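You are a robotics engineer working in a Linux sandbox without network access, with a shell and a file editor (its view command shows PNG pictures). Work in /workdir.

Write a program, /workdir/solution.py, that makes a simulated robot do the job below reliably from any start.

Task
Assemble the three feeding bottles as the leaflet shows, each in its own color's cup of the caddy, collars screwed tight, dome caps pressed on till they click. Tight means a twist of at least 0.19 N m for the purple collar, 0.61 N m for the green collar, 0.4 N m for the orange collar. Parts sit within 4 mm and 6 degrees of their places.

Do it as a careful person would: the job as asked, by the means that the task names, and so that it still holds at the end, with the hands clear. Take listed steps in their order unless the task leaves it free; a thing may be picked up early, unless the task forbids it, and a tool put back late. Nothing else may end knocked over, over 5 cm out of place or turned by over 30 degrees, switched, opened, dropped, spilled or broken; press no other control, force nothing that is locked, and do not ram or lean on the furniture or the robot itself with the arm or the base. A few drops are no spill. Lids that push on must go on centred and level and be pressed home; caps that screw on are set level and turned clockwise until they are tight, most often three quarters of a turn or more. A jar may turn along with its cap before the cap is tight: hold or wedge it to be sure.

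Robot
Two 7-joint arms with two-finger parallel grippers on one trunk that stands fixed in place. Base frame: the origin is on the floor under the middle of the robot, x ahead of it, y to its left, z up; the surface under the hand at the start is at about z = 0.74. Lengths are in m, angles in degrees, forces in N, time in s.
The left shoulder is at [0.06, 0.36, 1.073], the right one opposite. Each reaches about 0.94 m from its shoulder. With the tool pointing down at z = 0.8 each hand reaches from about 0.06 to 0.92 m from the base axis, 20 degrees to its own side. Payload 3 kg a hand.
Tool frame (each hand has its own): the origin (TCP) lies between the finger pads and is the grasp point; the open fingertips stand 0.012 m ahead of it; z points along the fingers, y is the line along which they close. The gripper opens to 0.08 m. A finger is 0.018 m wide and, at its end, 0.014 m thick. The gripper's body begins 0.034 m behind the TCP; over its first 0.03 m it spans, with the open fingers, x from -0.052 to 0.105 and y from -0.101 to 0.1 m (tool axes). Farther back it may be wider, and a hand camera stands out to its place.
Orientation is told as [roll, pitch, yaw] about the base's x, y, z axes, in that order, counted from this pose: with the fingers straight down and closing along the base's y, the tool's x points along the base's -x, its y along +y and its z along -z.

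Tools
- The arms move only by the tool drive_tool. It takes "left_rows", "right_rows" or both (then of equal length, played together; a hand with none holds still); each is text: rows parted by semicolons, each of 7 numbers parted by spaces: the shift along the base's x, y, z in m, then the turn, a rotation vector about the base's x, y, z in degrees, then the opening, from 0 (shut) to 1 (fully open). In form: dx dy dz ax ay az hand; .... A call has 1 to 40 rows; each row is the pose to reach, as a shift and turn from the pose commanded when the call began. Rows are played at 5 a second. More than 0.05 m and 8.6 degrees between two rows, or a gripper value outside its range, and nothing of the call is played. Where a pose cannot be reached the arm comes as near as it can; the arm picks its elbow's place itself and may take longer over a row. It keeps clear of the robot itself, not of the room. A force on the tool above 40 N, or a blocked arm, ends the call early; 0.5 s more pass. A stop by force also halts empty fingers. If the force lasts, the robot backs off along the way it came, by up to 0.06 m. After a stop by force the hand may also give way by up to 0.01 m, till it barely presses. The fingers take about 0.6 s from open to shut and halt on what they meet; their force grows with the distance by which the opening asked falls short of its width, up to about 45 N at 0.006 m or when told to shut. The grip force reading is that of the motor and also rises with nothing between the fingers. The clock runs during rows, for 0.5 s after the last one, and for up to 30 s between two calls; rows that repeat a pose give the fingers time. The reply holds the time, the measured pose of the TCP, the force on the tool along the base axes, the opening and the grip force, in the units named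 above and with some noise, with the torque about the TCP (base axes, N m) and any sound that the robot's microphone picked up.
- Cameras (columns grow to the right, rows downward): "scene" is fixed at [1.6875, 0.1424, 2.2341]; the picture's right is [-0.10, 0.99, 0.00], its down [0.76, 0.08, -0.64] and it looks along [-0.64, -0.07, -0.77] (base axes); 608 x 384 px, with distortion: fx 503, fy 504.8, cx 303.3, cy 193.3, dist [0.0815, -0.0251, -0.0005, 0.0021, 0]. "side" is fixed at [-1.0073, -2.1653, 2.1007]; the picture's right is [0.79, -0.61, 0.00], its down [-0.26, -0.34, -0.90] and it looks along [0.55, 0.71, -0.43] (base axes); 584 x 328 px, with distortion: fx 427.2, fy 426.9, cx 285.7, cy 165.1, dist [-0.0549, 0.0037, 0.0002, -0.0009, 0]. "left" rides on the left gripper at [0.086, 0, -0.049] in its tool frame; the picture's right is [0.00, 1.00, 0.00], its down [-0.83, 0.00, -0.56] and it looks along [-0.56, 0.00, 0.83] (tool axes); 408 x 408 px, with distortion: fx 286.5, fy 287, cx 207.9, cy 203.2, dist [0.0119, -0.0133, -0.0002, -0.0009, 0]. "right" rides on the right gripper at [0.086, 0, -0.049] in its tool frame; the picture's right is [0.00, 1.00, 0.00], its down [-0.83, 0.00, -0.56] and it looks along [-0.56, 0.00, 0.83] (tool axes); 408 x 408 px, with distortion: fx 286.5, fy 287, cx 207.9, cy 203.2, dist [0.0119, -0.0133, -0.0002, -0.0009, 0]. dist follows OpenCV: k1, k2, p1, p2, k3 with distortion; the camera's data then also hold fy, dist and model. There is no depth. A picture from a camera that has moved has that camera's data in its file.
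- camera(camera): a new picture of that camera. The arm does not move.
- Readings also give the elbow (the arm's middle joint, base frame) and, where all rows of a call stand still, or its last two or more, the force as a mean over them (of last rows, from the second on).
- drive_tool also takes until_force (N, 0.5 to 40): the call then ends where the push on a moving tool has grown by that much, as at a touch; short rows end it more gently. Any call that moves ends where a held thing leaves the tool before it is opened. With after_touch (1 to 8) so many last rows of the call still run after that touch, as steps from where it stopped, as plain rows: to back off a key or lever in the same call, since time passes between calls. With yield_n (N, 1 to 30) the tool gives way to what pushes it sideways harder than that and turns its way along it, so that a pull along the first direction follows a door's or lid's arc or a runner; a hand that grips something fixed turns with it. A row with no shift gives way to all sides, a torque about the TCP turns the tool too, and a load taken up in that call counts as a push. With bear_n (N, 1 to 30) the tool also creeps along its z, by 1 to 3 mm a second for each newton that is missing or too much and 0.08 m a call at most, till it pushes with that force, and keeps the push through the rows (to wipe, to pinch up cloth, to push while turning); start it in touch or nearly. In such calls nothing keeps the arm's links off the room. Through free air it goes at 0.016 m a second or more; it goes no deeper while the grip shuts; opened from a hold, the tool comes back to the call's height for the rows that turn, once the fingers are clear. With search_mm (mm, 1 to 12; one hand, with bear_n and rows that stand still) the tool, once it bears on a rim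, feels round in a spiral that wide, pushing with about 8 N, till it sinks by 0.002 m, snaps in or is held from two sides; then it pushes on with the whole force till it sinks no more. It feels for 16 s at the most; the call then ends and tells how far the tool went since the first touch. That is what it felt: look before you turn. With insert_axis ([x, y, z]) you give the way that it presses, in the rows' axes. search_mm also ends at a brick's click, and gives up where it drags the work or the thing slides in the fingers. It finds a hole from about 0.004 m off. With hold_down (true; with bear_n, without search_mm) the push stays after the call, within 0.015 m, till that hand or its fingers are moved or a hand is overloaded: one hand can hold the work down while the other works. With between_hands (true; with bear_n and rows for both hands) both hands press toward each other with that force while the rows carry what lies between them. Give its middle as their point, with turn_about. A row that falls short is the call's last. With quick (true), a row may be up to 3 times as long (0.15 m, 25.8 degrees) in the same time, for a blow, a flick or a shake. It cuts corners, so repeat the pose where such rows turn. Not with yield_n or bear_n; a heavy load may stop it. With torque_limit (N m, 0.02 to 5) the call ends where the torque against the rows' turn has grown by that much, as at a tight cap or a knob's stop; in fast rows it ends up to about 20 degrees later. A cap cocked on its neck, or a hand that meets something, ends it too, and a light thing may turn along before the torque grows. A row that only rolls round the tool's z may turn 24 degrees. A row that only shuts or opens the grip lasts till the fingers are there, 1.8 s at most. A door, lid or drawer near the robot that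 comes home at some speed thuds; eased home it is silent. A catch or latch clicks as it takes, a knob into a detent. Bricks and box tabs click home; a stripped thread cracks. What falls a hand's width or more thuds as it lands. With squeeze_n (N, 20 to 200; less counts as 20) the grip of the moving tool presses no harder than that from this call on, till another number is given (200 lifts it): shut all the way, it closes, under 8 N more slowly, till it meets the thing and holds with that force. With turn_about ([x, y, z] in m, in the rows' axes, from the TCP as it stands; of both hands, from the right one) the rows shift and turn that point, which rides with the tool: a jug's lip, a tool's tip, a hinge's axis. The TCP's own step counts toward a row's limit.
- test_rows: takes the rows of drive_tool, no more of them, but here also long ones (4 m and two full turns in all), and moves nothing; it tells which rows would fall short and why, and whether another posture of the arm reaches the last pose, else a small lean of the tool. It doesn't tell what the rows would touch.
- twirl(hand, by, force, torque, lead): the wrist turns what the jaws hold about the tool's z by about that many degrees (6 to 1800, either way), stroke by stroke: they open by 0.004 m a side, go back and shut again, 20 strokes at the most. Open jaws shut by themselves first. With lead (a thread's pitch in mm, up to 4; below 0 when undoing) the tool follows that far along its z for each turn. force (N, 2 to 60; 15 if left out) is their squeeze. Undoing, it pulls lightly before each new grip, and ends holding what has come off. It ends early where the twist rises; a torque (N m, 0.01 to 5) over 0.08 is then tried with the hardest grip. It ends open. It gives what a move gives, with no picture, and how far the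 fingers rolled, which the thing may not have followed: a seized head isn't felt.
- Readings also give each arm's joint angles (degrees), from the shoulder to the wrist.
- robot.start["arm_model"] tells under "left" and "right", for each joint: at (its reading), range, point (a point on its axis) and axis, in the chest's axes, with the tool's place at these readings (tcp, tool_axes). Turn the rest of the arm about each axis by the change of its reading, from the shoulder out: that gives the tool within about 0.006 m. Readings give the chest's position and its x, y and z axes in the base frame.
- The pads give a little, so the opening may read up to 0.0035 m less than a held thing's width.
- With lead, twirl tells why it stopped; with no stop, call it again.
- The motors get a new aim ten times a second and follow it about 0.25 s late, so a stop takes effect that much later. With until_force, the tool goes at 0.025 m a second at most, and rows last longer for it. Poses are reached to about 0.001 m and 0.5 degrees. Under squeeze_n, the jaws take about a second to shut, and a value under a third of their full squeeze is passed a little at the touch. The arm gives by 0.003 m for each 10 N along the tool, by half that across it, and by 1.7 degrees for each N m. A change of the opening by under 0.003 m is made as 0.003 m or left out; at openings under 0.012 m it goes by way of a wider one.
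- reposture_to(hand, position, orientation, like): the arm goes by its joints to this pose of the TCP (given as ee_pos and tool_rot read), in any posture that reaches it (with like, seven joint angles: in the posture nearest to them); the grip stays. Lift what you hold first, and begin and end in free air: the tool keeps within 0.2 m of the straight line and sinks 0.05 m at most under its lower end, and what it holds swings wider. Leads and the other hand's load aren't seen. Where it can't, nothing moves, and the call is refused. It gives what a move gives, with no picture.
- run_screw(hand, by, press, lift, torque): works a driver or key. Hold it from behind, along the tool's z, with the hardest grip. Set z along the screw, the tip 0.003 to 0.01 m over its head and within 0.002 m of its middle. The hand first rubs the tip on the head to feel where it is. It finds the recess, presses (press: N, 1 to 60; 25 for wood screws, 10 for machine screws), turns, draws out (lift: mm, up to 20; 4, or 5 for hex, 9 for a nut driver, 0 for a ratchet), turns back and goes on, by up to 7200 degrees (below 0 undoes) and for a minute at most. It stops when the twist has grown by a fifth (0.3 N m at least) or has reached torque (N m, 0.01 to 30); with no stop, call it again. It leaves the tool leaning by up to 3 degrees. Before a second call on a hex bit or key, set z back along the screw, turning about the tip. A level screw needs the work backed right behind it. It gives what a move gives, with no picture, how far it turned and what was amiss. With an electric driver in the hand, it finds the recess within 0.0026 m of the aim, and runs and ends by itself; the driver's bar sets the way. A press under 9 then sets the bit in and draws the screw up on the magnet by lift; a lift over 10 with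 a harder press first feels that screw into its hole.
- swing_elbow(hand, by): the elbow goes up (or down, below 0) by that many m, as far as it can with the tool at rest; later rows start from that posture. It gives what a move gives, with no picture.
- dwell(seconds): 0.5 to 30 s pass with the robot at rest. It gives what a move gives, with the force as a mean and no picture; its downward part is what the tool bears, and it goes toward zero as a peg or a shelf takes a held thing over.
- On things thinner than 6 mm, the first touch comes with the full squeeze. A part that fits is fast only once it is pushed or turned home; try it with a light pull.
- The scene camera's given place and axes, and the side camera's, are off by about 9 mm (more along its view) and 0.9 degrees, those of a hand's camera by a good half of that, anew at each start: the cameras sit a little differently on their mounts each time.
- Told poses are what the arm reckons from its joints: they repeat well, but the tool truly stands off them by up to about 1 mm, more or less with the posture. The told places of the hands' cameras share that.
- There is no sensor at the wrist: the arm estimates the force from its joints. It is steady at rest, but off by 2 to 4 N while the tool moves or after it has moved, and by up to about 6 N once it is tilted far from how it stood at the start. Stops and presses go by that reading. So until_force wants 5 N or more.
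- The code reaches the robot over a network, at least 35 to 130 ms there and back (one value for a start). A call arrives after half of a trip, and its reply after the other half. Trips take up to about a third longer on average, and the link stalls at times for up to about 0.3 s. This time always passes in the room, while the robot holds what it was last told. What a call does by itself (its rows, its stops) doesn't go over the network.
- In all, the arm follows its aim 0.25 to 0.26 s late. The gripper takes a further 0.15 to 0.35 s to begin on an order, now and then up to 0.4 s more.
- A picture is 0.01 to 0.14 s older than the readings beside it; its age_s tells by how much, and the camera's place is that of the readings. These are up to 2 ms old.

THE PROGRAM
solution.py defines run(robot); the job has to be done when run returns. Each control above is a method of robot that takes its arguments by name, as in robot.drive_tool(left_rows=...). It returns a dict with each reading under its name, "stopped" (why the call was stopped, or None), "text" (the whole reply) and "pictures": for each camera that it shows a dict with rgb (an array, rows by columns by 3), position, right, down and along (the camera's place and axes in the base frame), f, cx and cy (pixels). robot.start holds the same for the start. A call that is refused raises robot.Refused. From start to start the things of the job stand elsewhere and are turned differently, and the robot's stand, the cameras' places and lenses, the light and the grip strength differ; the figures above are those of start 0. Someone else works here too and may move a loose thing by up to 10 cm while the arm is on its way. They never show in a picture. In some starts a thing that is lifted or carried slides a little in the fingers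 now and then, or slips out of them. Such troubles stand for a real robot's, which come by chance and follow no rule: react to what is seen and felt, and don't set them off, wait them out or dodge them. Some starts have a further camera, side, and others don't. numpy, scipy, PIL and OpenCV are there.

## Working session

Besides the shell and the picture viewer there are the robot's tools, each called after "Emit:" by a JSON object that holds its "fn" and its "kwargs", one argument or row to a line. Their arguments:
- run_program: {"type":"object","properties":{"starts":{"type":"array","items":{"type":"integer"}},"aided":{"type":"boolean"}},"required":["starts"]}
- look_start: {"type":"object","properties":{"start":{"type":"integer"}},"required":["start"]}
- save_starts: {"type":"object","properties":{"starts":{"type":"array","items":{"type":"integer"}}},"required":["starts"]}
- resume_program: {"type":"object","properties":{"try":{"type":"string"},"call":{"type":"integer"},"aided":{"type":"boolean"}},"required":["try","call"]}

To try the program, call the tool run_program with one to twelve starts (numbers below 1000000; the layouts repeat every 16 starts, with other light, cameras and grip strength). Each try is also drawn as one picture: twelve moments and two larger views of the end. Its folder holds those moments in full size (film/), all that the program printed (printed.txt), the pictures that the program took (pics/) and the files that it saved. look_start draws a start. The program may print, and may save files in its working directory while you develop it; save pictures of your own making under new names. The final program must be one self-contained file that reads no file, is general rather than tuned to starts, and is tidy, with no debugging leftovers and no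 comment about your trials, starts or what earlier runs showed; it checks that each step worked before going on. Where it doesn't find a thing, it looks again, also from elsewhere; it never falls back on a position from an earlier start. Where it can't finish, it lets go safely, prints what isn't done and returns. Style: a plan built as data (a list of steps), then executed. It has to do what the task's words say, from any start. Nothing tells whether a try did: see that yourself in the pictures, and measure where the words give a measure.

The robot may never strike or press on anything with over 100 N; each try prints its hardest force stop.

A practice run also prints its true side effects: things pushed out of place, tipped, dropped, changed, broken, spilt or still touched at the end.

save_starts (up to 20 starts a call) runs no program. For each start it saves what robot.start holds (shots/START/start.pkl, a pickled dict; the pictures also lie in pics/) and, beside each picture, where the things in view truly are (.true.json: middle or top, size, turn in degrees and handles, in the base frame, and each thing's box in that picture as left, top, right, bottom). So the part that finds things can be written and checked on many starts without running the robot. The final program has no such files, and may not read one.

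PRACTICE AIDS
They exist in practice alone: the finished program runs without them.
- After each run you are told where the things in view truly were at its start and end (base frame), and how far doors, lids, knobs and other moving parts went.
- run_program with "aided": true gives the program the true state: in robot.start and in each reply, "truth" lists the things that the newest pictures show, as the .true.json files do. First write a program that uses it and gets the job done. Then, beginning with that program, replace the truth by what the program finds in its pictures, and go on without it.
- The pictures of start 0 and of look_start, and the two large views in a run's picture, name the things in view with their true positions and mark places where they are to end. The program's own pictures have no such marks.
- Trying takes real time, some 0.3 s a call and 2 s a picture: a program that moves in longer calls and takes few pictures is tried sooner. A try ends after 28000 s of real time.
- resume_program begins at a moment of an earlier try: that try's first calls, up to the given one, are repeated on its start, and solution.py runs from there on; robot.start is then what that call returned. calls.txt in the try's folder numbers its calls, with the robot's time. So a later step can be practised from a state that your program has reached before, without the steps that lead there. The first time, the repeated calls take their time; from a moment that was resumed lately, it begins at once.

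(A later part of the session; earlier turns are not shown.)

```bash
cd /workdir; mkdir -p dev v; cat > dev/mont.py <<'E'
import pickle,cv2,numpy as np,sys
def load(s): return pickle.load(open(f'/workdir/shots/{s}/start.pkl','rb'))
if __name__=='__main__':
  for g in range(4):
    ims=[load(s)['pictures']['scene']['rgb'] for s in range(4*g,4*g+4)]
    ims=[cv2.resize(i,None,fx=1.5,fy=1.5,interpolation=cv2.INTER_CUBIC) for i in ims]
    H=max(i.shape[0] for i in ims);W=max(i.shape[1] for i in ims)
    ims=[np.pad(i,((0,H-i.shape[0]),(0,W-i.shape[1]),(0,0))) for i in ims]
    m=np.vstack([np.hstack(ims[:2]),np.hstack(ims[2:])])
    cv2.imwrite(f'/workdir/v/scene{g}.png',m[...,::-1])
E
python3 dev/mont.py; python3 - <<'E'
import json,pickle,numpy as np
for s in range(16):
    d=pickle.load(open(f'/workdir/shots/{s}/start.pkl','rb'))
    print('--',s,d['left_ee_pos'],d['right_ee_pos'],d['left_tool_rot'],d['right_tool_rot'],{c:(p['rgb'].shape[:2],np.round(p['position'],2).tolist(),p['f']) for c,p in d['pictures'].items()})
    t=json.load(open(f'/workdir/shots/{s}/pics/000_scene.true.json'))['things']
    for x in t: print('   ',x['name'],x['centre'],x['size'],x['yaw'],x['tilt'],x['foot_top_z'])
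E
```

```text
-- 0 [0.516, 0.1529, 1.0426] [0.5564, -0.3334, 1.0896] [0.0, 0.0, 0.0] [0.0, 0.1, 0.0] {'scene': ((384, 608), [1.69, 0.14, 2.23], 503.0), 'right': ((408, 408), [0.47, -0.33, 1.14], 286.5), 'left': ((408, 408), [0.43, 0.15, 1.09], 286.5), 'side': ((328, 584), [-1.01, -2.17, 2.1], 427.2)}
    bottle caddy [0.682, -0.078, 0.758] [0.26, 0.086, 0.036] -102.0 0 [0.74, 0.775]
    purple feeding bottle [0.669, 0.267, 0.793] [0.056, 0.056, 0.106] 149.0 0 [0.74, 0.846]
    bottle nipple [0.441, -0.01, 0.762] [0.043, 0.043, 0.045] -59.0 0 [0.74, 0.785]
    green feeding bottle [0.532, -0.329, 0.793] [0.056, 0.056, 0.106] 37.0 0 [0.74, 0.846]
    bottle nipple [0.529, 0.16, 0.762] [0.043, 0.043, 0.045] 173.0 0 [0.74, 0.785]
    orange feeding bottle [0.631, 0.386, 0.793] [0.056, 0.056, 0.106] 165.0 0 [0.74, 0.846]
    bottle nipple [0.474, -0.155, 0.762] [0.043, 0.043, 0.045] -87.0 0 [0.74, 0.785]
    purple collar [0.863, -0.267, 0.752] [0.054, 0.054, 0.024] -164.0 0 [0.74, 0.764]
    purple dome cap [0.605, 0.172, 0.76] [0.05, 0.05, 0.041] -12.0 0 [0.74, 0.781]
    green collar [0.708, 0.176, 0.752] [0.054, 0.054, 0.024] -33.0 0 [0.74, 0.764]
    green dome cap [0.664, -0.326, 0.76] [0.05, 0.05, 0.041] 128.0 0 [0.74, 0.781]
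    orange collar [0.389, -0.326, 0.752] [0.054, 0.054, 0.024] -81.0 0 [0.74, 0.764]
    orange dome cap [0.567, -0.058, 0.76] [0.05, 0.05, 0.041] 15.0 0 [0.74, 0.781]
-- 1 [0.6709, 0.1888, 1.0433] [0.49, -0.2688, 1.0208] [0.0, 0.0, -0.3] [0.0, 0.0, -0.1] {'scene': ((384, 608), [0.24, -1.13, 1.53], 503.0), 'right': ((408, 408), [0.4, -0.27, 1.07], 286.5), 'left': ((408, 408), [0.59, 0.19, 1.09], 286.5), 'side': ((328, 584), [1.55, -0.11, 1.85], 427.2)}
    bottle caddy [0.713, 0.005, 0.758] [0.26, 0.086, 0.036] -101.0 0 [0.74, 0.775]
    purple feeding bottle [0.601, 0.236, 0.793] [0.056, 0.056, 0.106] -83.0 0 [0.74, 0.846]
    bottle nipple [0.44, -0.191, 0.762] [0.043, 0.043, 0.045] -79.0 0 [0.74, 0.785]
    green feeding bottle [0.677, -0.269, 0.793] [0.056, 0.056, 0.106] -176.0 0 [0.74, 0.846]
    bottle nipple [0.556, -0.012, 0.762] [0.043, 0.043, 0.045] 144.0 0 [0.74, 0.785]
    orange feeding bottle [0.737, 0.198, 0.793] [0.056, 0.056, 0.106] -93.0 0 [0.74, 0.846]
    bottle nipple [0.629, -0.177, 0.762] [0.043, 0.043, 0.045] 44.0 0 [0.74, 0.785]
    purple collar [0.53, -0.211, 0.752] [0.054, 0.054, 0.024] -79.0 0 [0.74, 0.764]
    purple dome cap [0.442, 0.124, 0.76] [0.05, 0.05, 0.041] 144.0 0 [0.74, 0.781]
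    green collar [0.498, 0.229, 0.752] [0.054, 0.054, 0.024] -3.0 0 [0.74, 0.764]
    green dome cap [0.726, -0.179, 0.76] [0.05, 0.05, 0.041] -27.0 0 [0.74, 0.781]
    orange collar [0.764, -0.329, 0.752] [0.054, 0.054, 0.024] -59.0 0 [0.74, 0.764]
    orange dome cap [0.6, 0.088, 0.76] [0.05, 0.05, 0.041] -15.0 0 [0.74, 0.781]
    leaflet [0.902, 0.075, 0.873] [0.42, 0.193, 0.265] -88.0 0 [0.74, 1.005]
-- 2 [0.6018, 0.2242, 1.0011] [0.5165, -0.2094, 1.0098] [0.0, 0.0, 0.0] [0.0, 0.0, -0.1] {'scene': ((384, 608), [-0.07, 0.0, 1.51], 291.7), 'right': ((408, 408), [0.43, -0.21, 1.06], 286.5), 'left': ((408, 408), [0.52, 0.22, 1.05], 286.5), 'side': ((328, 584), [1.32, -0.93, 1.89], 427.2)}
    bottle caddy [0.853, 0.124, 0.758] [0.26, 0.086, 0.036] 93.0 0 [0.74, 0.775]
    purple feeding bottle [0.673, -0.052, 0.793] [0.056, 0.056, 0.106] 84.0 0 [0.74, 0.846]
    bottle nipple [0.801, -0.319, 0.762] [0.043, 0.043, 0.045] 15.0 0 [0.74, 0.785]
    green feeding bottle [0.846, -0.233, 0.793] [0.056, 0.056, 0.106] 133.0 0 [0.74, 0.846]
    bottle nipple [0.718, 0.056, 0.762] [0.043, 0.043, 0.045] -118.0 0 [0.74, 0.785]
    orange feeding bottle [0.584, 0.135, 0.793] [0.056, 0.056, 0.106] -172.0 0 [0.74, 0.846]
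    bottle nipple [0.726, -0.386, 0.762] [0.043, 0.043, 0.045] -61.0 0 [0.74, 0.785]
    purple collar [0.501, 0.006, 0.752] [0.054, 0.054, 0.024] 0.0 0 [0.74, 0.764]
    purple dome cap [0.805, 0.385, 0.76] [0.05, 0.05, 0.041] 148.0 0 [0.74, 0.781]
    green collar [0.675, 0.335, 0.752] [0.054, 0.054, 0.024] 29.0 0 [0.74, 0.764]
    green dome cap [0.651, -0.185, 0.76] [0.05, 0.05, 0.041] 160.0 0 [0.74, 0.781]
    orange collar [0.719, -0.295, 0.752] [0.054, 0.054, 0.024] -51.0 0 [0.74, 0.764]
    orange dome cap [0.668, 0.152, 0.76] [0.05, 0.05, 0.041] 96.0 0 [0.74, 0.781]
-- 3 [0.6484, 0.0415, 1.0013] [0.3956, -0.3368, 0.9873] [0.0, 0.0, 0.0] [0.0, 0.0, 0.0] {'scene': ((384, 608), [-0.08, -0.02, 1.5], 253.6), 'right': ((408, 408), [0.31, -0.34, 1.04], 286.5), 'left': ((408, 408), [0.56, 0.04, 1.05], 286.5), 'side': ((328, 584), [1.71, -1.22, 2.07], 427.2)}
    bottle caddy [0.681, -0.172, 0.758] [0.26, 0.086, 0.036] -84.0 0 [0.74, 0.775]
    purple feeding bottle [0.744, 0.092, 0.793] [0.056, 0.056, 0.106] -164.0 0 [0.74, 0.846]
    bottle nipple [0.718, -0.362, 0.762] [0.043, 0.043, 0.045] 42.0 0 [0.74, 0.785]
    green feeding bottle [0.686, -0.515, 0.793] [0.056, 0.056, 0.106] -111.0 0 [0.74, 0.846]
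    bottle nipple [0.538, -0.016, 0.762] [0.043, 0.043, 0.045] 2.0 0 [0.74, 0.785]
    orange feeding bottle [0.843, 0.145, 0.793] [0.056, 0.056, 0.106] -161.0 0 [0.74, 0.846]
    bottle nipple [0.546, -0.268, 0.762] [0.043, 0.043, 0.045] 157.0 0 [0.74, 0.785]
    purple collar [0.453, -0.533, 0.752] [0.054, 0.054, 0.024] 51.0 0 [0.74, 0.764]
    purple dome cap [0.504, -0.095, 0.76] [0.05, 0.05, 0.041] 162.0 0 [0.74, 0.781]
    green collar [0.561, 0.112, 0.752] [0.054, 0.054, 0.024] -116.0 0 [0.74, 0.764]
    green dome cap [0.414, -0.114, 0.76] [0.05, 0.05, 0.041] -127.0 0 [0.74, 0.781]
    orange collar [0.842, -0.485, 0.752] [0.054, 0.054, 0.024] -44.0 0 [0.74, 0.764]
    orange dome cap [0.456, -0.255, 0.76] [0.05, 0.05, 0.041] -61.0 0 [0.74, 0.781]
    leaflet [0.915, -0.16, 0.873] [0.42, 0.193, 0.265] -91.0 0 [0.74, 1.005]
-- 4 [0.5994, 0.2626, 1.0146] [0.5667, -0.2574, 0.9988] [0.0, 0.0, -0.1] [0.0, -0.3, 0.3] {'scene': ((384, 608), [0.65, -1.46, 1.5], 503.0), 'right': ((408, 408), [0.48, -0.26, 1.05], 286.5), 'left': ((408, 408), [0.51, 0.26, 1.06], 286.5), 'side': ((328, 584), [-4.31, -0.57, 1.65], 427.2)}
    bottle caddy [0.466, 0.156, 0.758] [0.26, 0.086, 0.036] 134.0 0 [0.74, 0.775]
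    purple feeding bottle [0.608, -0.04, 0.793] [0.056, 0.056, 0.106] 103.0 0 [0.74, 0.846]
    bottle nipple [0.558, -0.269, 0.762] [0.043, 0.043, 0.045] -179.0 0 [0.74, 0.785]
    green feeding bottle [0.85, -0.298, 0.793] [0.056, 0.056, 0.106] 36.0 0 [0.74, 0.846]
    bottle nipple [0.65, 0.194, 0.762] [0.043, 0.043, 0.045] -34.0 0 [0.74, 0.785]
    orange feeding bottle [0.774, 0.34, 0.793] [0.056, 0.056, 0.106] 39.0 0 [0.74, 0.846]
    bottle nipple [0.602, -0.118, 0.762] [0.043, 0.043, 0.045] 71.0 0 [0.74, 0.785]
    purple collar [0.436, -0.244, 0.752] [0.054, 0.054, 0.024] -71.0 0 [0.74, 0.764]
    purple dome cap [0.616, 0.344, 0.76] [0.05, 0.05, 0.041] 145.0 0 [0.74, 0.781]
    green collar [0.409, 0.337, 0.752] [0.054, 0.054, 0.024] -49.0 0 [0.74, 0.764]
    green dome cap [0.659, -0.229, 0.76] [0.05, 0.05, 0.041] 65.0 0 [0.74, 0.781]
    orange collar [0.693, -0.416, 0.752] [0.054, 0.054, 0.024] 52.0 0 [0.74, 0.764]
    orange dome cap [0.343, -0.106, 0.76] [0.05, 0.05, 0.041] -172.0 0 [0.74, 0.781]
    leaflet [0.895, 0.047, 0.873] [0.42, 0.193, 0.265] -88.0 0 [0.74, 1.005]
-- 5 [0.6229, 0.2044, 0.9836] [0.569, -0.3381, 1.012] [0.0, 0.0, -0.1] [0.0, 0.0, 0.0] {'scene': ((384, 608), [-0.08, -0.01, 1.5], 254.5), 'right': ((408, 408), [0.48, -0.34, 1.06], 286.5), 'left': ((408, 408), [0.54, 0.2, 1.03], 286.5), 'side': ((328, 584), [1.51, -0.09, 2.33], 427.2)}
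    bottle caddy [0.708, -0.162, 0.758] [0.26, 0.086, 0.036] -86.0 0 [0.74, 0.775]
    purple feeding bottle [0.524, 0.257, 0.793] [0.056, 0.056, 0.106] -48.0 0 [0.74, 0.846]
    bottle nipple [0.801, -0.292, 0.762] [0.043, 0.043, 0.045] 97.0 0 [0.74, 0.785]
    green feeding bottle [0.585, -0.207, 0.793] [0.056, 0.056, 0.106] -152.0 0 [0.74, 0.846]
    bottle nipple [0.599, -0.096, 0.762] [0.043, 0.043, 0.045] 144.0 0 [0.74, 0.785]
    orange feeding bottle [0.689, 0.163, 0.793] [0.056, 0.056, 0.106] 26.0 0 [0.74, 0.846]
    bottle nipple [0.48, 0.004, 0.762] [0.043, 0.043, 0.045] -89.0 0 [0.74, 0.785]
    purple collar [0.454, -0.232, 0.752] [0.054, 0.054, 0.024] 154.0 0 [0.74, 0.764]
    purple dome cap [0.708, 0.035, 0.76] [0.05, 0.05, 0.041] 12.0 0 [0.74, 0.781]
    green collar [0.531, 0.164, 0.752] [0.054, 0.054, 0.024] -91.0 0 [0.74, 0.764]
    green dome cap [0.586, -0.465, 0.76] [0.05, 0.05, 0.041] -78.0 0 [0.74, 0.781]
    orange collar [0.721, -0.437, 0.752] [0.054, 0.054, 0.024] 162.0 0 [0.74, 0.764]
    orange dome cap [0.443, -0.118, 0.76] [0.05, 0.05, 0.041] -2.0 0 [0.74, 0.781]
    leaflet [0.914, -0.04, 0.873] [0.42, 0.193, 0.265] -91.0 0 [0.74, 1.005]
-- 6 [0.6464, 0.1731, 1.0426] [0.5402, -0.44, 1.0405] [0.0, 0.0, 0.0] [0.0, 0.0, 0.0] {'scene': ((384, 608), [-0.08, -0.02, 1.5], 254.0), 'right': ((408, 408), [0.46, -0.44, 1.09], 286.5), 'left': ((408, 408), [0.56, 0.17, 1.09], 286.5), 'side': ((328, 584), [1.93, 0.38, 2.27], 427.2)}
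    bottle caddy [0.39, -0.136, 0.758] [0.26, 0.086, 0.036] 30.0 0 [0.74, 0.775]
    purple feeding bottle [0.578, 0.162, 0.793] [0.056, 0.056, 0.106] 92.0 0 [0.74, 0.846]
    bottle nipple [0.591, -0.338, 0.762] [0.043, 0.043, 0.045] 52.0 0 [0.74, 0.785]
    green feeding bottle [0.607, -0.184, 0.793] [0.056, 0.056, 0.106] -173.0 0 [0.74, 0.846]
    bottle nipple [0.757, 0.001, 0.762] [0.043, 0.043, 0.045] -34.0 0 [0.74, 0.785]
    orange feeding bottle [0.482, 0.202, 0.793] [0.056, 0.056, 0.106] -40.0 0 [0.74, 0.846]
    bottle nipple [0.664, -0.499, 0.762] [0.043, 0.043, 0.045] 157.0 0 [0.74, 0.785]
    purple collar [0.754, -0.086, 0.752] [0.054, 0.054, 0.024] 139.0 0 [0.74, 0.764]
    purple dome cap [0.631, -0.027, 0.76] [0.05, 0.05, 0.041] 137.0 0 [0.74, 0.781]
    green collar [0.511, 0.054, 0.752] [0.054, 0.054, 0.024] 124.0 0 [0.74, 0.764]
    green dome cap [0.671, -0.28, 0.76] [0.05, 0.05, 0.041] 25.0 0 [0.74, 0.781]
    orange collar [0.583, -0.451, 0.752] [0.054, 0.054, 0.024] 60.0 0 [0.74, 0.764]
    orange dome cap [0.737, 0.142, 0.76] [0.05, 0.05, 0.041] 98.0 0 [0.74, 0.781]
-- 7 [0.6172, 0.1876, 1.0702] [0.5235, -0.3233, 1.0011] [0.0, 0.0, -0.1] [0.0, 0.0, -0.1] {'scene': ((384, 608), [1.69, -0.1, 1.73], 503.0), 'right': ((408, 408), [0.44, -0.32, 1.05], 286.5), 'left': ((408, 408), [0.53, 0.19, 1.12], 286.5), 'side': ((328, 584), [-1.14, -2.78, 1.77], 427.2)}
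    bottle caddy [0.715, -0.095, 0.758] [0.26, 0.086, 0.036] -90.0 0 [0.74, 0.775]
    purple feeding bottle [0.624, 0.242, 0.793] [0.056, 0.056, 0.106] -17.0 0 [0.74, 0.846]
    bottle nipple [0.694, -0.376, 0.762] [0.043, 0.043, 0.045] 12.0 0 [0.74, 0.785]
    green feeding bottle [0.356, -0.265, 0.793] [0.056, 0.056, 0.106] -13.0 0 [0.74, 0.846]
    bottle nipple [0.756, 0.252, 0.762] [0.043, 0.043, 0.045] -42.0 0 [0.74, 0.785]
    orange feeding bottle [0.75, 0.134, 0.793] [0.056, 0.056, 0.106] -179.0 0 [0.74, 0.846]
    bottle nipple [0.562, -0.345, 0.762] [0.043, 0.043, 0.045] -59.0 0 [0.74, 0.785]
    purple collar [0.736, -0.295, 0.752] [0.054, 0.054, 0.024] -91.0 0 [0.74, 0.764]
    purple dome cap [0.611, -0.197, 0.76] [0.05, 0.05, 0.041] -48.0 0 [0.74, 0.781]
    green collar [0.615, 0.081, 0.752] [0.054, 0.054, 0.024] 148.0 0 [0.74, 0.764]
    green dome cap [0.502, -0.123, 0.76] [0.05, 0.05, 0.041] -23.0 0 [0.74, 0.781]
    orange collar [0.846, -0.355, 0.752] [0.054, 0.054, 0.024] 111.0 0 [0.74, 0.764]
    orange dome cap [0.532, 0.169, 0.76] [0.05, 0.05, 0.041] -102.0 0 [0.74, 0.781]
    leaflet [0.934, -0.022, 0.873] [0.42, 0.193, 0.265] -93.0 0 [0.74, 1.005]
-- 8 [0.6355, 0.1722, 1.0002] [0.4172, -0.3083, 1.0365] [0.0, 0.0, 0.0] [0.0, 0.0, 0.0] {'scene': ((384, 608), [-0.08, 0.0, 1.5], 276.6), 'right': ((408, 408), [0.33, -0.31, 1.09], 286.5), 'left': ((408, 408), [0.55, 0.17, 1.05], 286.5), 'side': ((328, 584), [1.64, -0.18, 1.77], 427.2)}
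    bottle caddy [0.723, -0.055, 0.758] [0.26, 0.086, 0.036] 143.0 0 [0.74, 0.775]
    purple feeding bottle [0.463, -0.054, 0.793] [0.056, 0.056, 0.106] 158.0 0 [0.74, 0.846]
    bottle nipple [0.743, -0.384, 0.762] [0.043, 0.043, 0.045] -36.0 0 [0.74, 0.785]
    green feeding bottle [0.831, -0.238, 0.793] [0.056, 0.056, 0.106] -76.0 0 [0.74, 0.846]
    bottle nipple [0.858, 0.205, 0.762] [0.043, 0.043, 0.045] -142.0 0 [0.74, 0.785]
    orange feeding bottle [0.693, 0.184, 0.793] [0.056, 0.056, 0.106] -133.0 0 [0.74, 0.846]
    bottle nipple [0.63, -0.277, 0.762] [0.043, 0.043, 0.045] -67.0 0 [0.74, 0.785]
    purple collar [0.436, -0.322, 0.752] [0.054, 0.054, 0.024] -142.0 0 [0.74, 0.764]
    purple dome cap [0.596, 0.323, 0.76] [0.05, 0.05, 0.041] 128.0 0 [0.74, 0.781]
    green collar [0.534, 0.031, 0.752] [0.054, 0.054, 0.024] -86.0 0 [0.74, 0.764]
    green dome cap [0.537, -0.296, 0.76] [0.05, 0.05, 0.041] 6.0 0 [0.74, 0.781]
    orange collar [0.74, -0.289, 0.752] [0.054, 0.054, 0.024] 14.0 0 [0.74, 0.764]
    orange dome cap [0.465, -0.169, 0.76] [0.05, 0.05, 0.041] -145.0 0 [0.74, 0.781]
    leaflet [0.979, -0.06, 0.873] [0.42, 0.193, 0.265] -91.0 0 [0.74, 1.005]
-- 9 [0.5518, 0.1604, 1.0209] [0.5188, -0.2014, 1.0838] [0.0, -0.1, -0.1] [0.0, 0.0, 0.0] {'scene': ((384, 608), [-0.08, -0.0, 1.5], 239.8), 'right': ((408, 408), [0.43, -0.2, 1.13], 286.5), 'left': ((408, 408), [0.47, 0.16, 1.07], 286.5), 'side': ((328, 584), [1.76, 0.11, 2.2], 427.2)}
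    bottle caddy [0.754, -0.004, 0.758] [0.26, 0.086, 0.036] -100.0 0 [0.74, 0.775]
    purple feeding bottle [0.72, 0.215, 0.793] [0.056, 0.056, 0.106] 5.0 0 [0.74, 0.846]
    bottle nipple [0.703, -0.374, 0.762] [0.043, 0.043, 0.045] 93.0 0 [0.74, 0.785]
    green feeding bottle [0.621, -0.23, 0.793] [0.056, 0.056, 0.106] 63.0 0 [0.74, 0.846]
    bottle nipple [0.621, 0.092, 0.762] [0.043, 0.043, 0.045] 28.0 0 [0.74, 0.785]
    orange feeding bottle [0.361, 0.103, 0.793] [0.056, 0.056, 0.106] -33.0 0 [0.74, 0.846]
    bottle nipple [0.639, -0.056, 0.762] [0.043, 0.043, 0.045] 62.0 0 [0.74, 0.785]
    purple collar [0.499, -0.276, 0.752] [0.054, 0.054, 0.024] -160.0 0 [0.74, 0.764]
    purple dome cap [0.46, 0.313, 0.76] [0.05, 0.05, 0.041] -134.0 0 [0.74, 0.781]
    green collar [0.767, 0.311, 0.752] [0.054, 0.054, 0.024] 76.0 0 [0.74, 0.764]
    green dome cap [0.592, -0.371, 0.76] [0.05, 0.05, 0.041] 57.0 0 [0.74, 0.781]
    orange collar [0.902, -0.317, 0.752] [0.054, 0.054, 0.024] 3.0 0 [0.74, 0.764]
    orange dome cap [0.527, -0.122, 0.76] [0.05, 0.05, 0.041] -93.0 0 [0.74, 0.781]
-- 10 [0.5828, 0.1824, 1.0045] [0.5982, -0.3514, 1.0893] [0.0, 0.0, 0.0] [0.0, 0.0, 0.0] {'scene': ((384, 608), [-0.52, -1.39, 1.77], 503.0), 'right': ((408, 408), [0.51, -0.35, 1.14], 286.5), 'left': ((408, 408), [0.5, 0.18, 1.05], 286.5), 'side': ((328, 584), [1.23, -1.04, 1.45], 427.2)}
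    bottle caddy [0.739, -0.014, 0.758] [0.26, 0.086, 0.036] -101.0 0 [0.74, 0.775]
    purple feeding bottle [0.551, 0.107, 0.793] [0.056, 0.056, 0.106] -99.0 0 [0.74, 0.846]
    bottle nipple [0.517, 0.027, 0.762] [0.043, 0.043, 0.045] -10.0 0 [0.74, 0.785]
    green feeding bottle [0.56, -0.356, 0.793] [0.056, 0.056, 0.106] 86.0 0 [0.74, 0.846]
    bottle nipple [0.688, 0.167, 0.762] [0.043, 0.043, 0.045] -108.0 0 [0.74, 0.785]
    orange feeding bottle [0.712, 0.303, 0.793] [0.056, 0.056, 0.106] -62.0 0 [0.74, 0.846]
    bottle nipple [0.584, -0.256, 0.762] [0.043, 0.043, 0.045] -119.0 0 [0.74, 0.785]
    purple collar [0.625, -0.074, 0.752] [0.054, 0.054, 0.024] -92.0 0 [0.74, 0.764]
    purple dome cap [0.528, 0.336, 0.76] [0.05, 0.05, 0.041] 49.0 0 [0.74, 0.781]
    green collar [0.798, 0.238, 0.752] [0.054, 0.054, 0.024] -3.0 0 [0.74, 0.764]
    green dome cap [0.852, -0.292, 0.76] [0.05, 0.05, 0.041] 25.0 0 [0.74, 0.781]
    orange collar [0.723, -0.293, 0.752] [0.054, 0.054, 0.024] -162.0 0 [0.74, 0.764]
    orange dome cap [0.406, 0.08, 0.76] [0.05, 0.05, 0.041] -23.0 0 [0.74, 0.781]
-- 11 [0.5932, 0.189, 1.0197] [0.5136, -0.3965, 1.0401] [0.0, 0.2, -0.1] [0.0, 0.0, 0.0] {'scene': ((384, 608), [0.77, -1.05, 1.78], 503.0), 'right': ((408, 408), [0.43, -0.4, 1.09], 286.5), 'left': ((408, 408), [0.51, 0.19, 1.07], 286.5), 'side': ((328, 584), [-0.74, -1.97, 1.87], 427.2)}
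    bottle caddy [0.63, -0.122, 0.758] [0.26, 0.086, 0.036] -82.0 0 [0.74, 0.775]
    purple feeding bottle [0.66, 0.065, 0.793] [0.056, 0.056, 0.106] 12.0 0 [0.74, 0.846]
    bottle nipple [0.439, -0.482, 0.762] [0.043, 0.043, 0.045] 71.0 0 [0.74, 0.785]
    green feeding bottle [0.518, -0.281, 0.793] [0.056, 0.056, 0.106] 5.0 0 [0.74, 0.846]
    bottle nipple [0.643, 0.223, 0.762] [0.043, 0.043, 0.045] -89.0 0 [0.74, 0.785]
    orange feeding bottle [0.774, -0.131, 0.793] [0.056, 0.056, 0.106] 59.0 0 [0.74, 0.846]
    bottle nipple [0.802, -0.253, 0.762] [0.043, 0.043, 0.045] -151.0 0 [0.74, 0.785]
    purple collar [0.532, -0.496, 0.752] [0.054, 0.054, 0.024] -139.0 0 [0.74, 0.764]
    purple dome cap [0.567, 0.203, 0.76] [0.05, 0.05, 0.041] 170.0 0 [0.74, 0.781]
    green collar [0.741, -0.005, 0.752] [0.054, 0.054, 0.024] -12.0 0 [0.74, 0.764]
    green dome cap [0.853, -0.543, 0.76] [0.05, 0.05, 0.041] 115.0 0 [0.74, 0.781]
    orange collar [0.791, -0.363, 0.752] [0.054, 0.054, 0.024] 54.0 0 [0.74, 0.764]
    orange dome cap [0.576, 0.066, 0.76] [0.05, 0.05, 0.041] 114.0 0 [0.74, 0.781]
-- 12 [0.4796, 0.074, 1.0449] [0.5247, -0.396, 1.0408] [0.0, 0.0, 0.0] [0.0, 0.0, -0.1] {'scene': ((384, 608), [1.06, -1.18, 1.64], 503.0), 'right': ((408, 408), [0.44, -0.4, 1.09], 286.5), 'left': ((408, 408), [0.39, 0.07, 1.09], 286.5), 'side': ((328, 584), [-0.68, -1.56, 1.51], 427.2)}
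    bottle caddy [0.656, -0.051, 0.758] [0.26, 0.086, 0.036] 0.0 0 [0.74, 0.775]
    purple feeding bottle [0.653, 0.134, 0.793] [0.056, 0.056, 0.106] -139.0 0 [0.74, 0.846]
    bottle nipple [0.411, -0.227, 0.762] [0.043, 0.043, 0.045] -66.0 0 [0.74, 0.785]
    green feeding bottle [0.476, -0.122, 0.793] [0.056, 0.056, 0.106] -5.0 0 [0.74, 0.846]
    bottle nipple [0.672, 0.294, 0.762] [0.043, 0.043, 0.045] 34.0 0 [0.74, 0.785]
    orange feeding bottle [0.789, 0.205, 0.793] [0.056, 0.056, 0.106] -12.0 0 [0.74, 0.846]
    bottle nipple [0.676, -0.213, 0.762] [0.043, 0.043, 0.045] 50.0 0 [0.74, 0.785]
    purple collar [0.774, -0.447, 0.752] [0.054, 0.054, 0.024] 45.0 0 [0.74, 0.764]
    purple dome cap [0.437, -0.007, 0.76] [0.05, 0.05, 0.041] -74.0 0 [0.74, 0.781]
    green collar [0.458, 0.113, 0.752] [0.054, 0.054, 0.024] -38.0 0 [0.74, 0.764]
    green dome cap [0.348, -0.34, 0.76] [0.05, 0.05, 0.041] -96.0 0 [0.74, 0.781]
    orange collar [0.5, -0.264, 0.752] [0.054, 0.054, 0.024] 78.0 0 [0.74, 0.764]
    orange dome cap [0.581, -0.21, 0.76] [0.05, 0.05, 0.041] 2.0 0 [0.74, 0.781]
-- 13 [0.407, 0.055, 1.0877] [0.4647, -0.3947, 1.0811] [0.0, 0.0, 0.0] [0.1, 0.0, 0.0] {'scene': ((384, 608), [-0.08, -0.02, 1.5], 287.3), 'right': ((408, 408), [0.38, -0.4, 1.13], 286.5), 'left': ((408, 408), [0.32, 0.06, 1.14], 286.5), 'side': ((328, 584), [0.81, -0.83, 1.98], 427.2)}
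    bottle caddy [0.69, -0.09, 0.758] [0.26, 0.086, 0.036] -90.0 0 [0.74, 0.775]
    purple feeding bottle [0.575, -0.1, 0.793] [0.056, 0.056, 0.106] -162.0 0 [0.74, 0.846]
    bottle nipple [0.512, -0.185, 0.762] [0.043, 0.043, 0.045] -112.0 0 [0.74, 0.785]
    green feeding bottle [0.584, -0.332, 0.793] [0.056, 0.056, 0.106] -168.0 0 [0.74, 0.846]
    bottle nipple [0.783, -0.089, 0.762] [0.043, 0.043, 0.045] 1.0 0 [0.74, 0.785]
    orange feeding bottle [0.673, 0.186, 0.793] [0.056, 0.056, 0.106] -25.0 0 [0.74, 0.846]
    bottle nipple [0.586, -0.211, 0.762] [0.043, 0.043, 0.045] 77.0 0 [0.74, 0.785]
    purple collar [0.723, -0.361, 0.752] [0.054, 0.054, 0.024] 77.0 0 [0.74, 0.764]
    purple dome cap [0.481, -0.016, 0.76] [0.05, 0.05, 0.041] 121.0 0 [0.74, 0.781]
    green collar [0.363, -0.004, 0.752] [0.054, 0.054, 0.024] -138.0 0 [0.74, 0.764]
    green dome cap [0.471, -0.439, 0.76] [0.05, 0.05, 0.041] 2.0 0 [0.74, 0.781]
    orange collar [0.639, -0.459, 0.752] [0.054, 0.054, 0.024] 89.0 0 [0.74, 0.764]
    orange dome cap [0.399, -0.18, 0.76] [0.05, 0.05, 0.041] 40.0 0 [0.74, 0.781]
-- 14 [0.3259, 0.685, 1.0178] [0.5231, -0.1342, 1.0619] [-0.1, 0.0, 0.0] [0.1, -0.1, 0.1] {'scene': ((384, 608), [-0.08, 0.0, 1.5], 227.8), 'right': ((408, 408), [0.44, -0.13, 1.11], 286.5), 'left': ((408, 408), [0.24, 0.68, 1.07], 286.5), 'side': ((328, 584), [1.82, 0.17, 2.15], 427.2)}
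    bottle caddy [0.499, 0.056, 0.758] [0.26, 0.086, 0.036] -179.0 0 [0.74, 0.775]
    purple feeding bottle [0.705, 0.183, 0.793] [0.056, 0.056, 0.106] 95.0 0 [0.74, 0.846]
    bottle nipple [0.688, -0.183, 0.762] [0.043, 0.043, 0.045] 31.0 0 [0.74, 0.785]
    green feeding bottle [0.582, -0.187, 0.793] [0.056, 0.056, 0.106] -69.0 0 [0.74, 0.846]
    bottle nipple [0.717, 0.048, 0.762] [0.043, 0.043, 0.045] -30.0 0 [0.74, 0.785]
    orange feeding bottle [0.731, 0.451, 0.793] [0.056, 0.056, 0.106] -113.0 0 [0.74, 0.846]
    bottle nipple [0.744, -0.05, 0.762] [0.043, 0.043, 0.045] 60.0 0 [0.74, 0.785]
    purple collar [0.751, -0.269, 0.752] [0.054, 0.054, 0.024] 86.0 0 [0.74, 0.764]
    purple dome cap [0.5, 0.189, 0.76] [0.05, 0.05, 0.041] 48.0 0 [0.74, 0.781]
    green collar [0.93, 0.331, 0.752] [0.054, 0.054, 0.024] -47.0 0 [0.74, 0.764]
    green dome cap [0.768, -0.141, 0.76] [0.05, 0.05, 0.041] 114.0 0 [0.74, 0.781]
    orange collar [0.583, -0.325, 0.752] [0.054, 0.054, 0.024] -11.0 0 [0.74, 0.764]
    orange dome cap [0.811, 0.348, 0.76] [0.05, 0.05, 0.041] 8.0 0 [0.74, 0.781]
-- 15 [0.6048, 0.2657, 1.0201] [0.5322, -0.2756, 1.0591] [0.0, 0.1, -0.1] [0.0, 0.0, 0.0] {'scene': ((384, 608), [-0.08, -0.0, 1.5], 292.6), 'right': ((408, 408), [0.45, -0.28, 1.11], 286.5), 'left': ((408, 408), [0.52, 0.27, 1.07], 286.5), 'side': ((328, 584), [1.35, -0.33, 2.32], 427.2)}
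    bottle caddy [0.685, -0.052, 0.758] [0.26, 0.086, 0.036] -90.0 0 [0.74, 0.775]
    purple feeding bottle [0.862, 0.24, 0.793] [0.056, 0.056, 0.106] -55.0 0 [0.74, 0.846]
    bottle nipple [0.566, 0.025, 0.762] [0.043, 0.043, 0.045] -170.0 0 [0.74, 0.785]
    green feeding bottle [0.696, -0.447, 0.793] [0.056, 0.056, 0.106] 157.0 0 [0.74, 0.846]
    bottle nipple [0.443, 0.023, 0.762] [0.043, 0.043, 0.045] 176.0 0 [0.74, 0.785]
    orange feeding bottle [0.398, 0.209, 0.793] [0.056, 0.056, 0.106] 169.0 0 [0.74, 0.846]
    bottle nipple [0.43, -0.202, 0.762] [0.043, 0.043, 0.045] -87.0 0 [0.74, 0.785]
    purple collar [0.673, -0.287, 0.752] [0.054, 0.054, 0.024] 73.0 0 [0.74, 0.764]
    purple dome cap [0.69, 0.19, 0.76] [0.05, 0.05, 0.041] 112.0 0 [0.74, 0.781]
    green collar [0.547, 0.209, 0.752] [0.054, 0.054, 0.024] 34.0 0 [0.74, 0.764]
    green dome cap [0.518, -0.095, 0.76] [0.05, 0.05, 0.041] -147.0 0 [0.74, 0.781]
    orange collar [0.519, -0.222, 0.752] [0.054, 0.054, 0.024] -16.0 0 [0.74, 0.764]
    orange dome cap [0.596, 0.363, 0.76] [0.05, 0.05, 0.041] 122.0 0 [0.74, 0.781]
```

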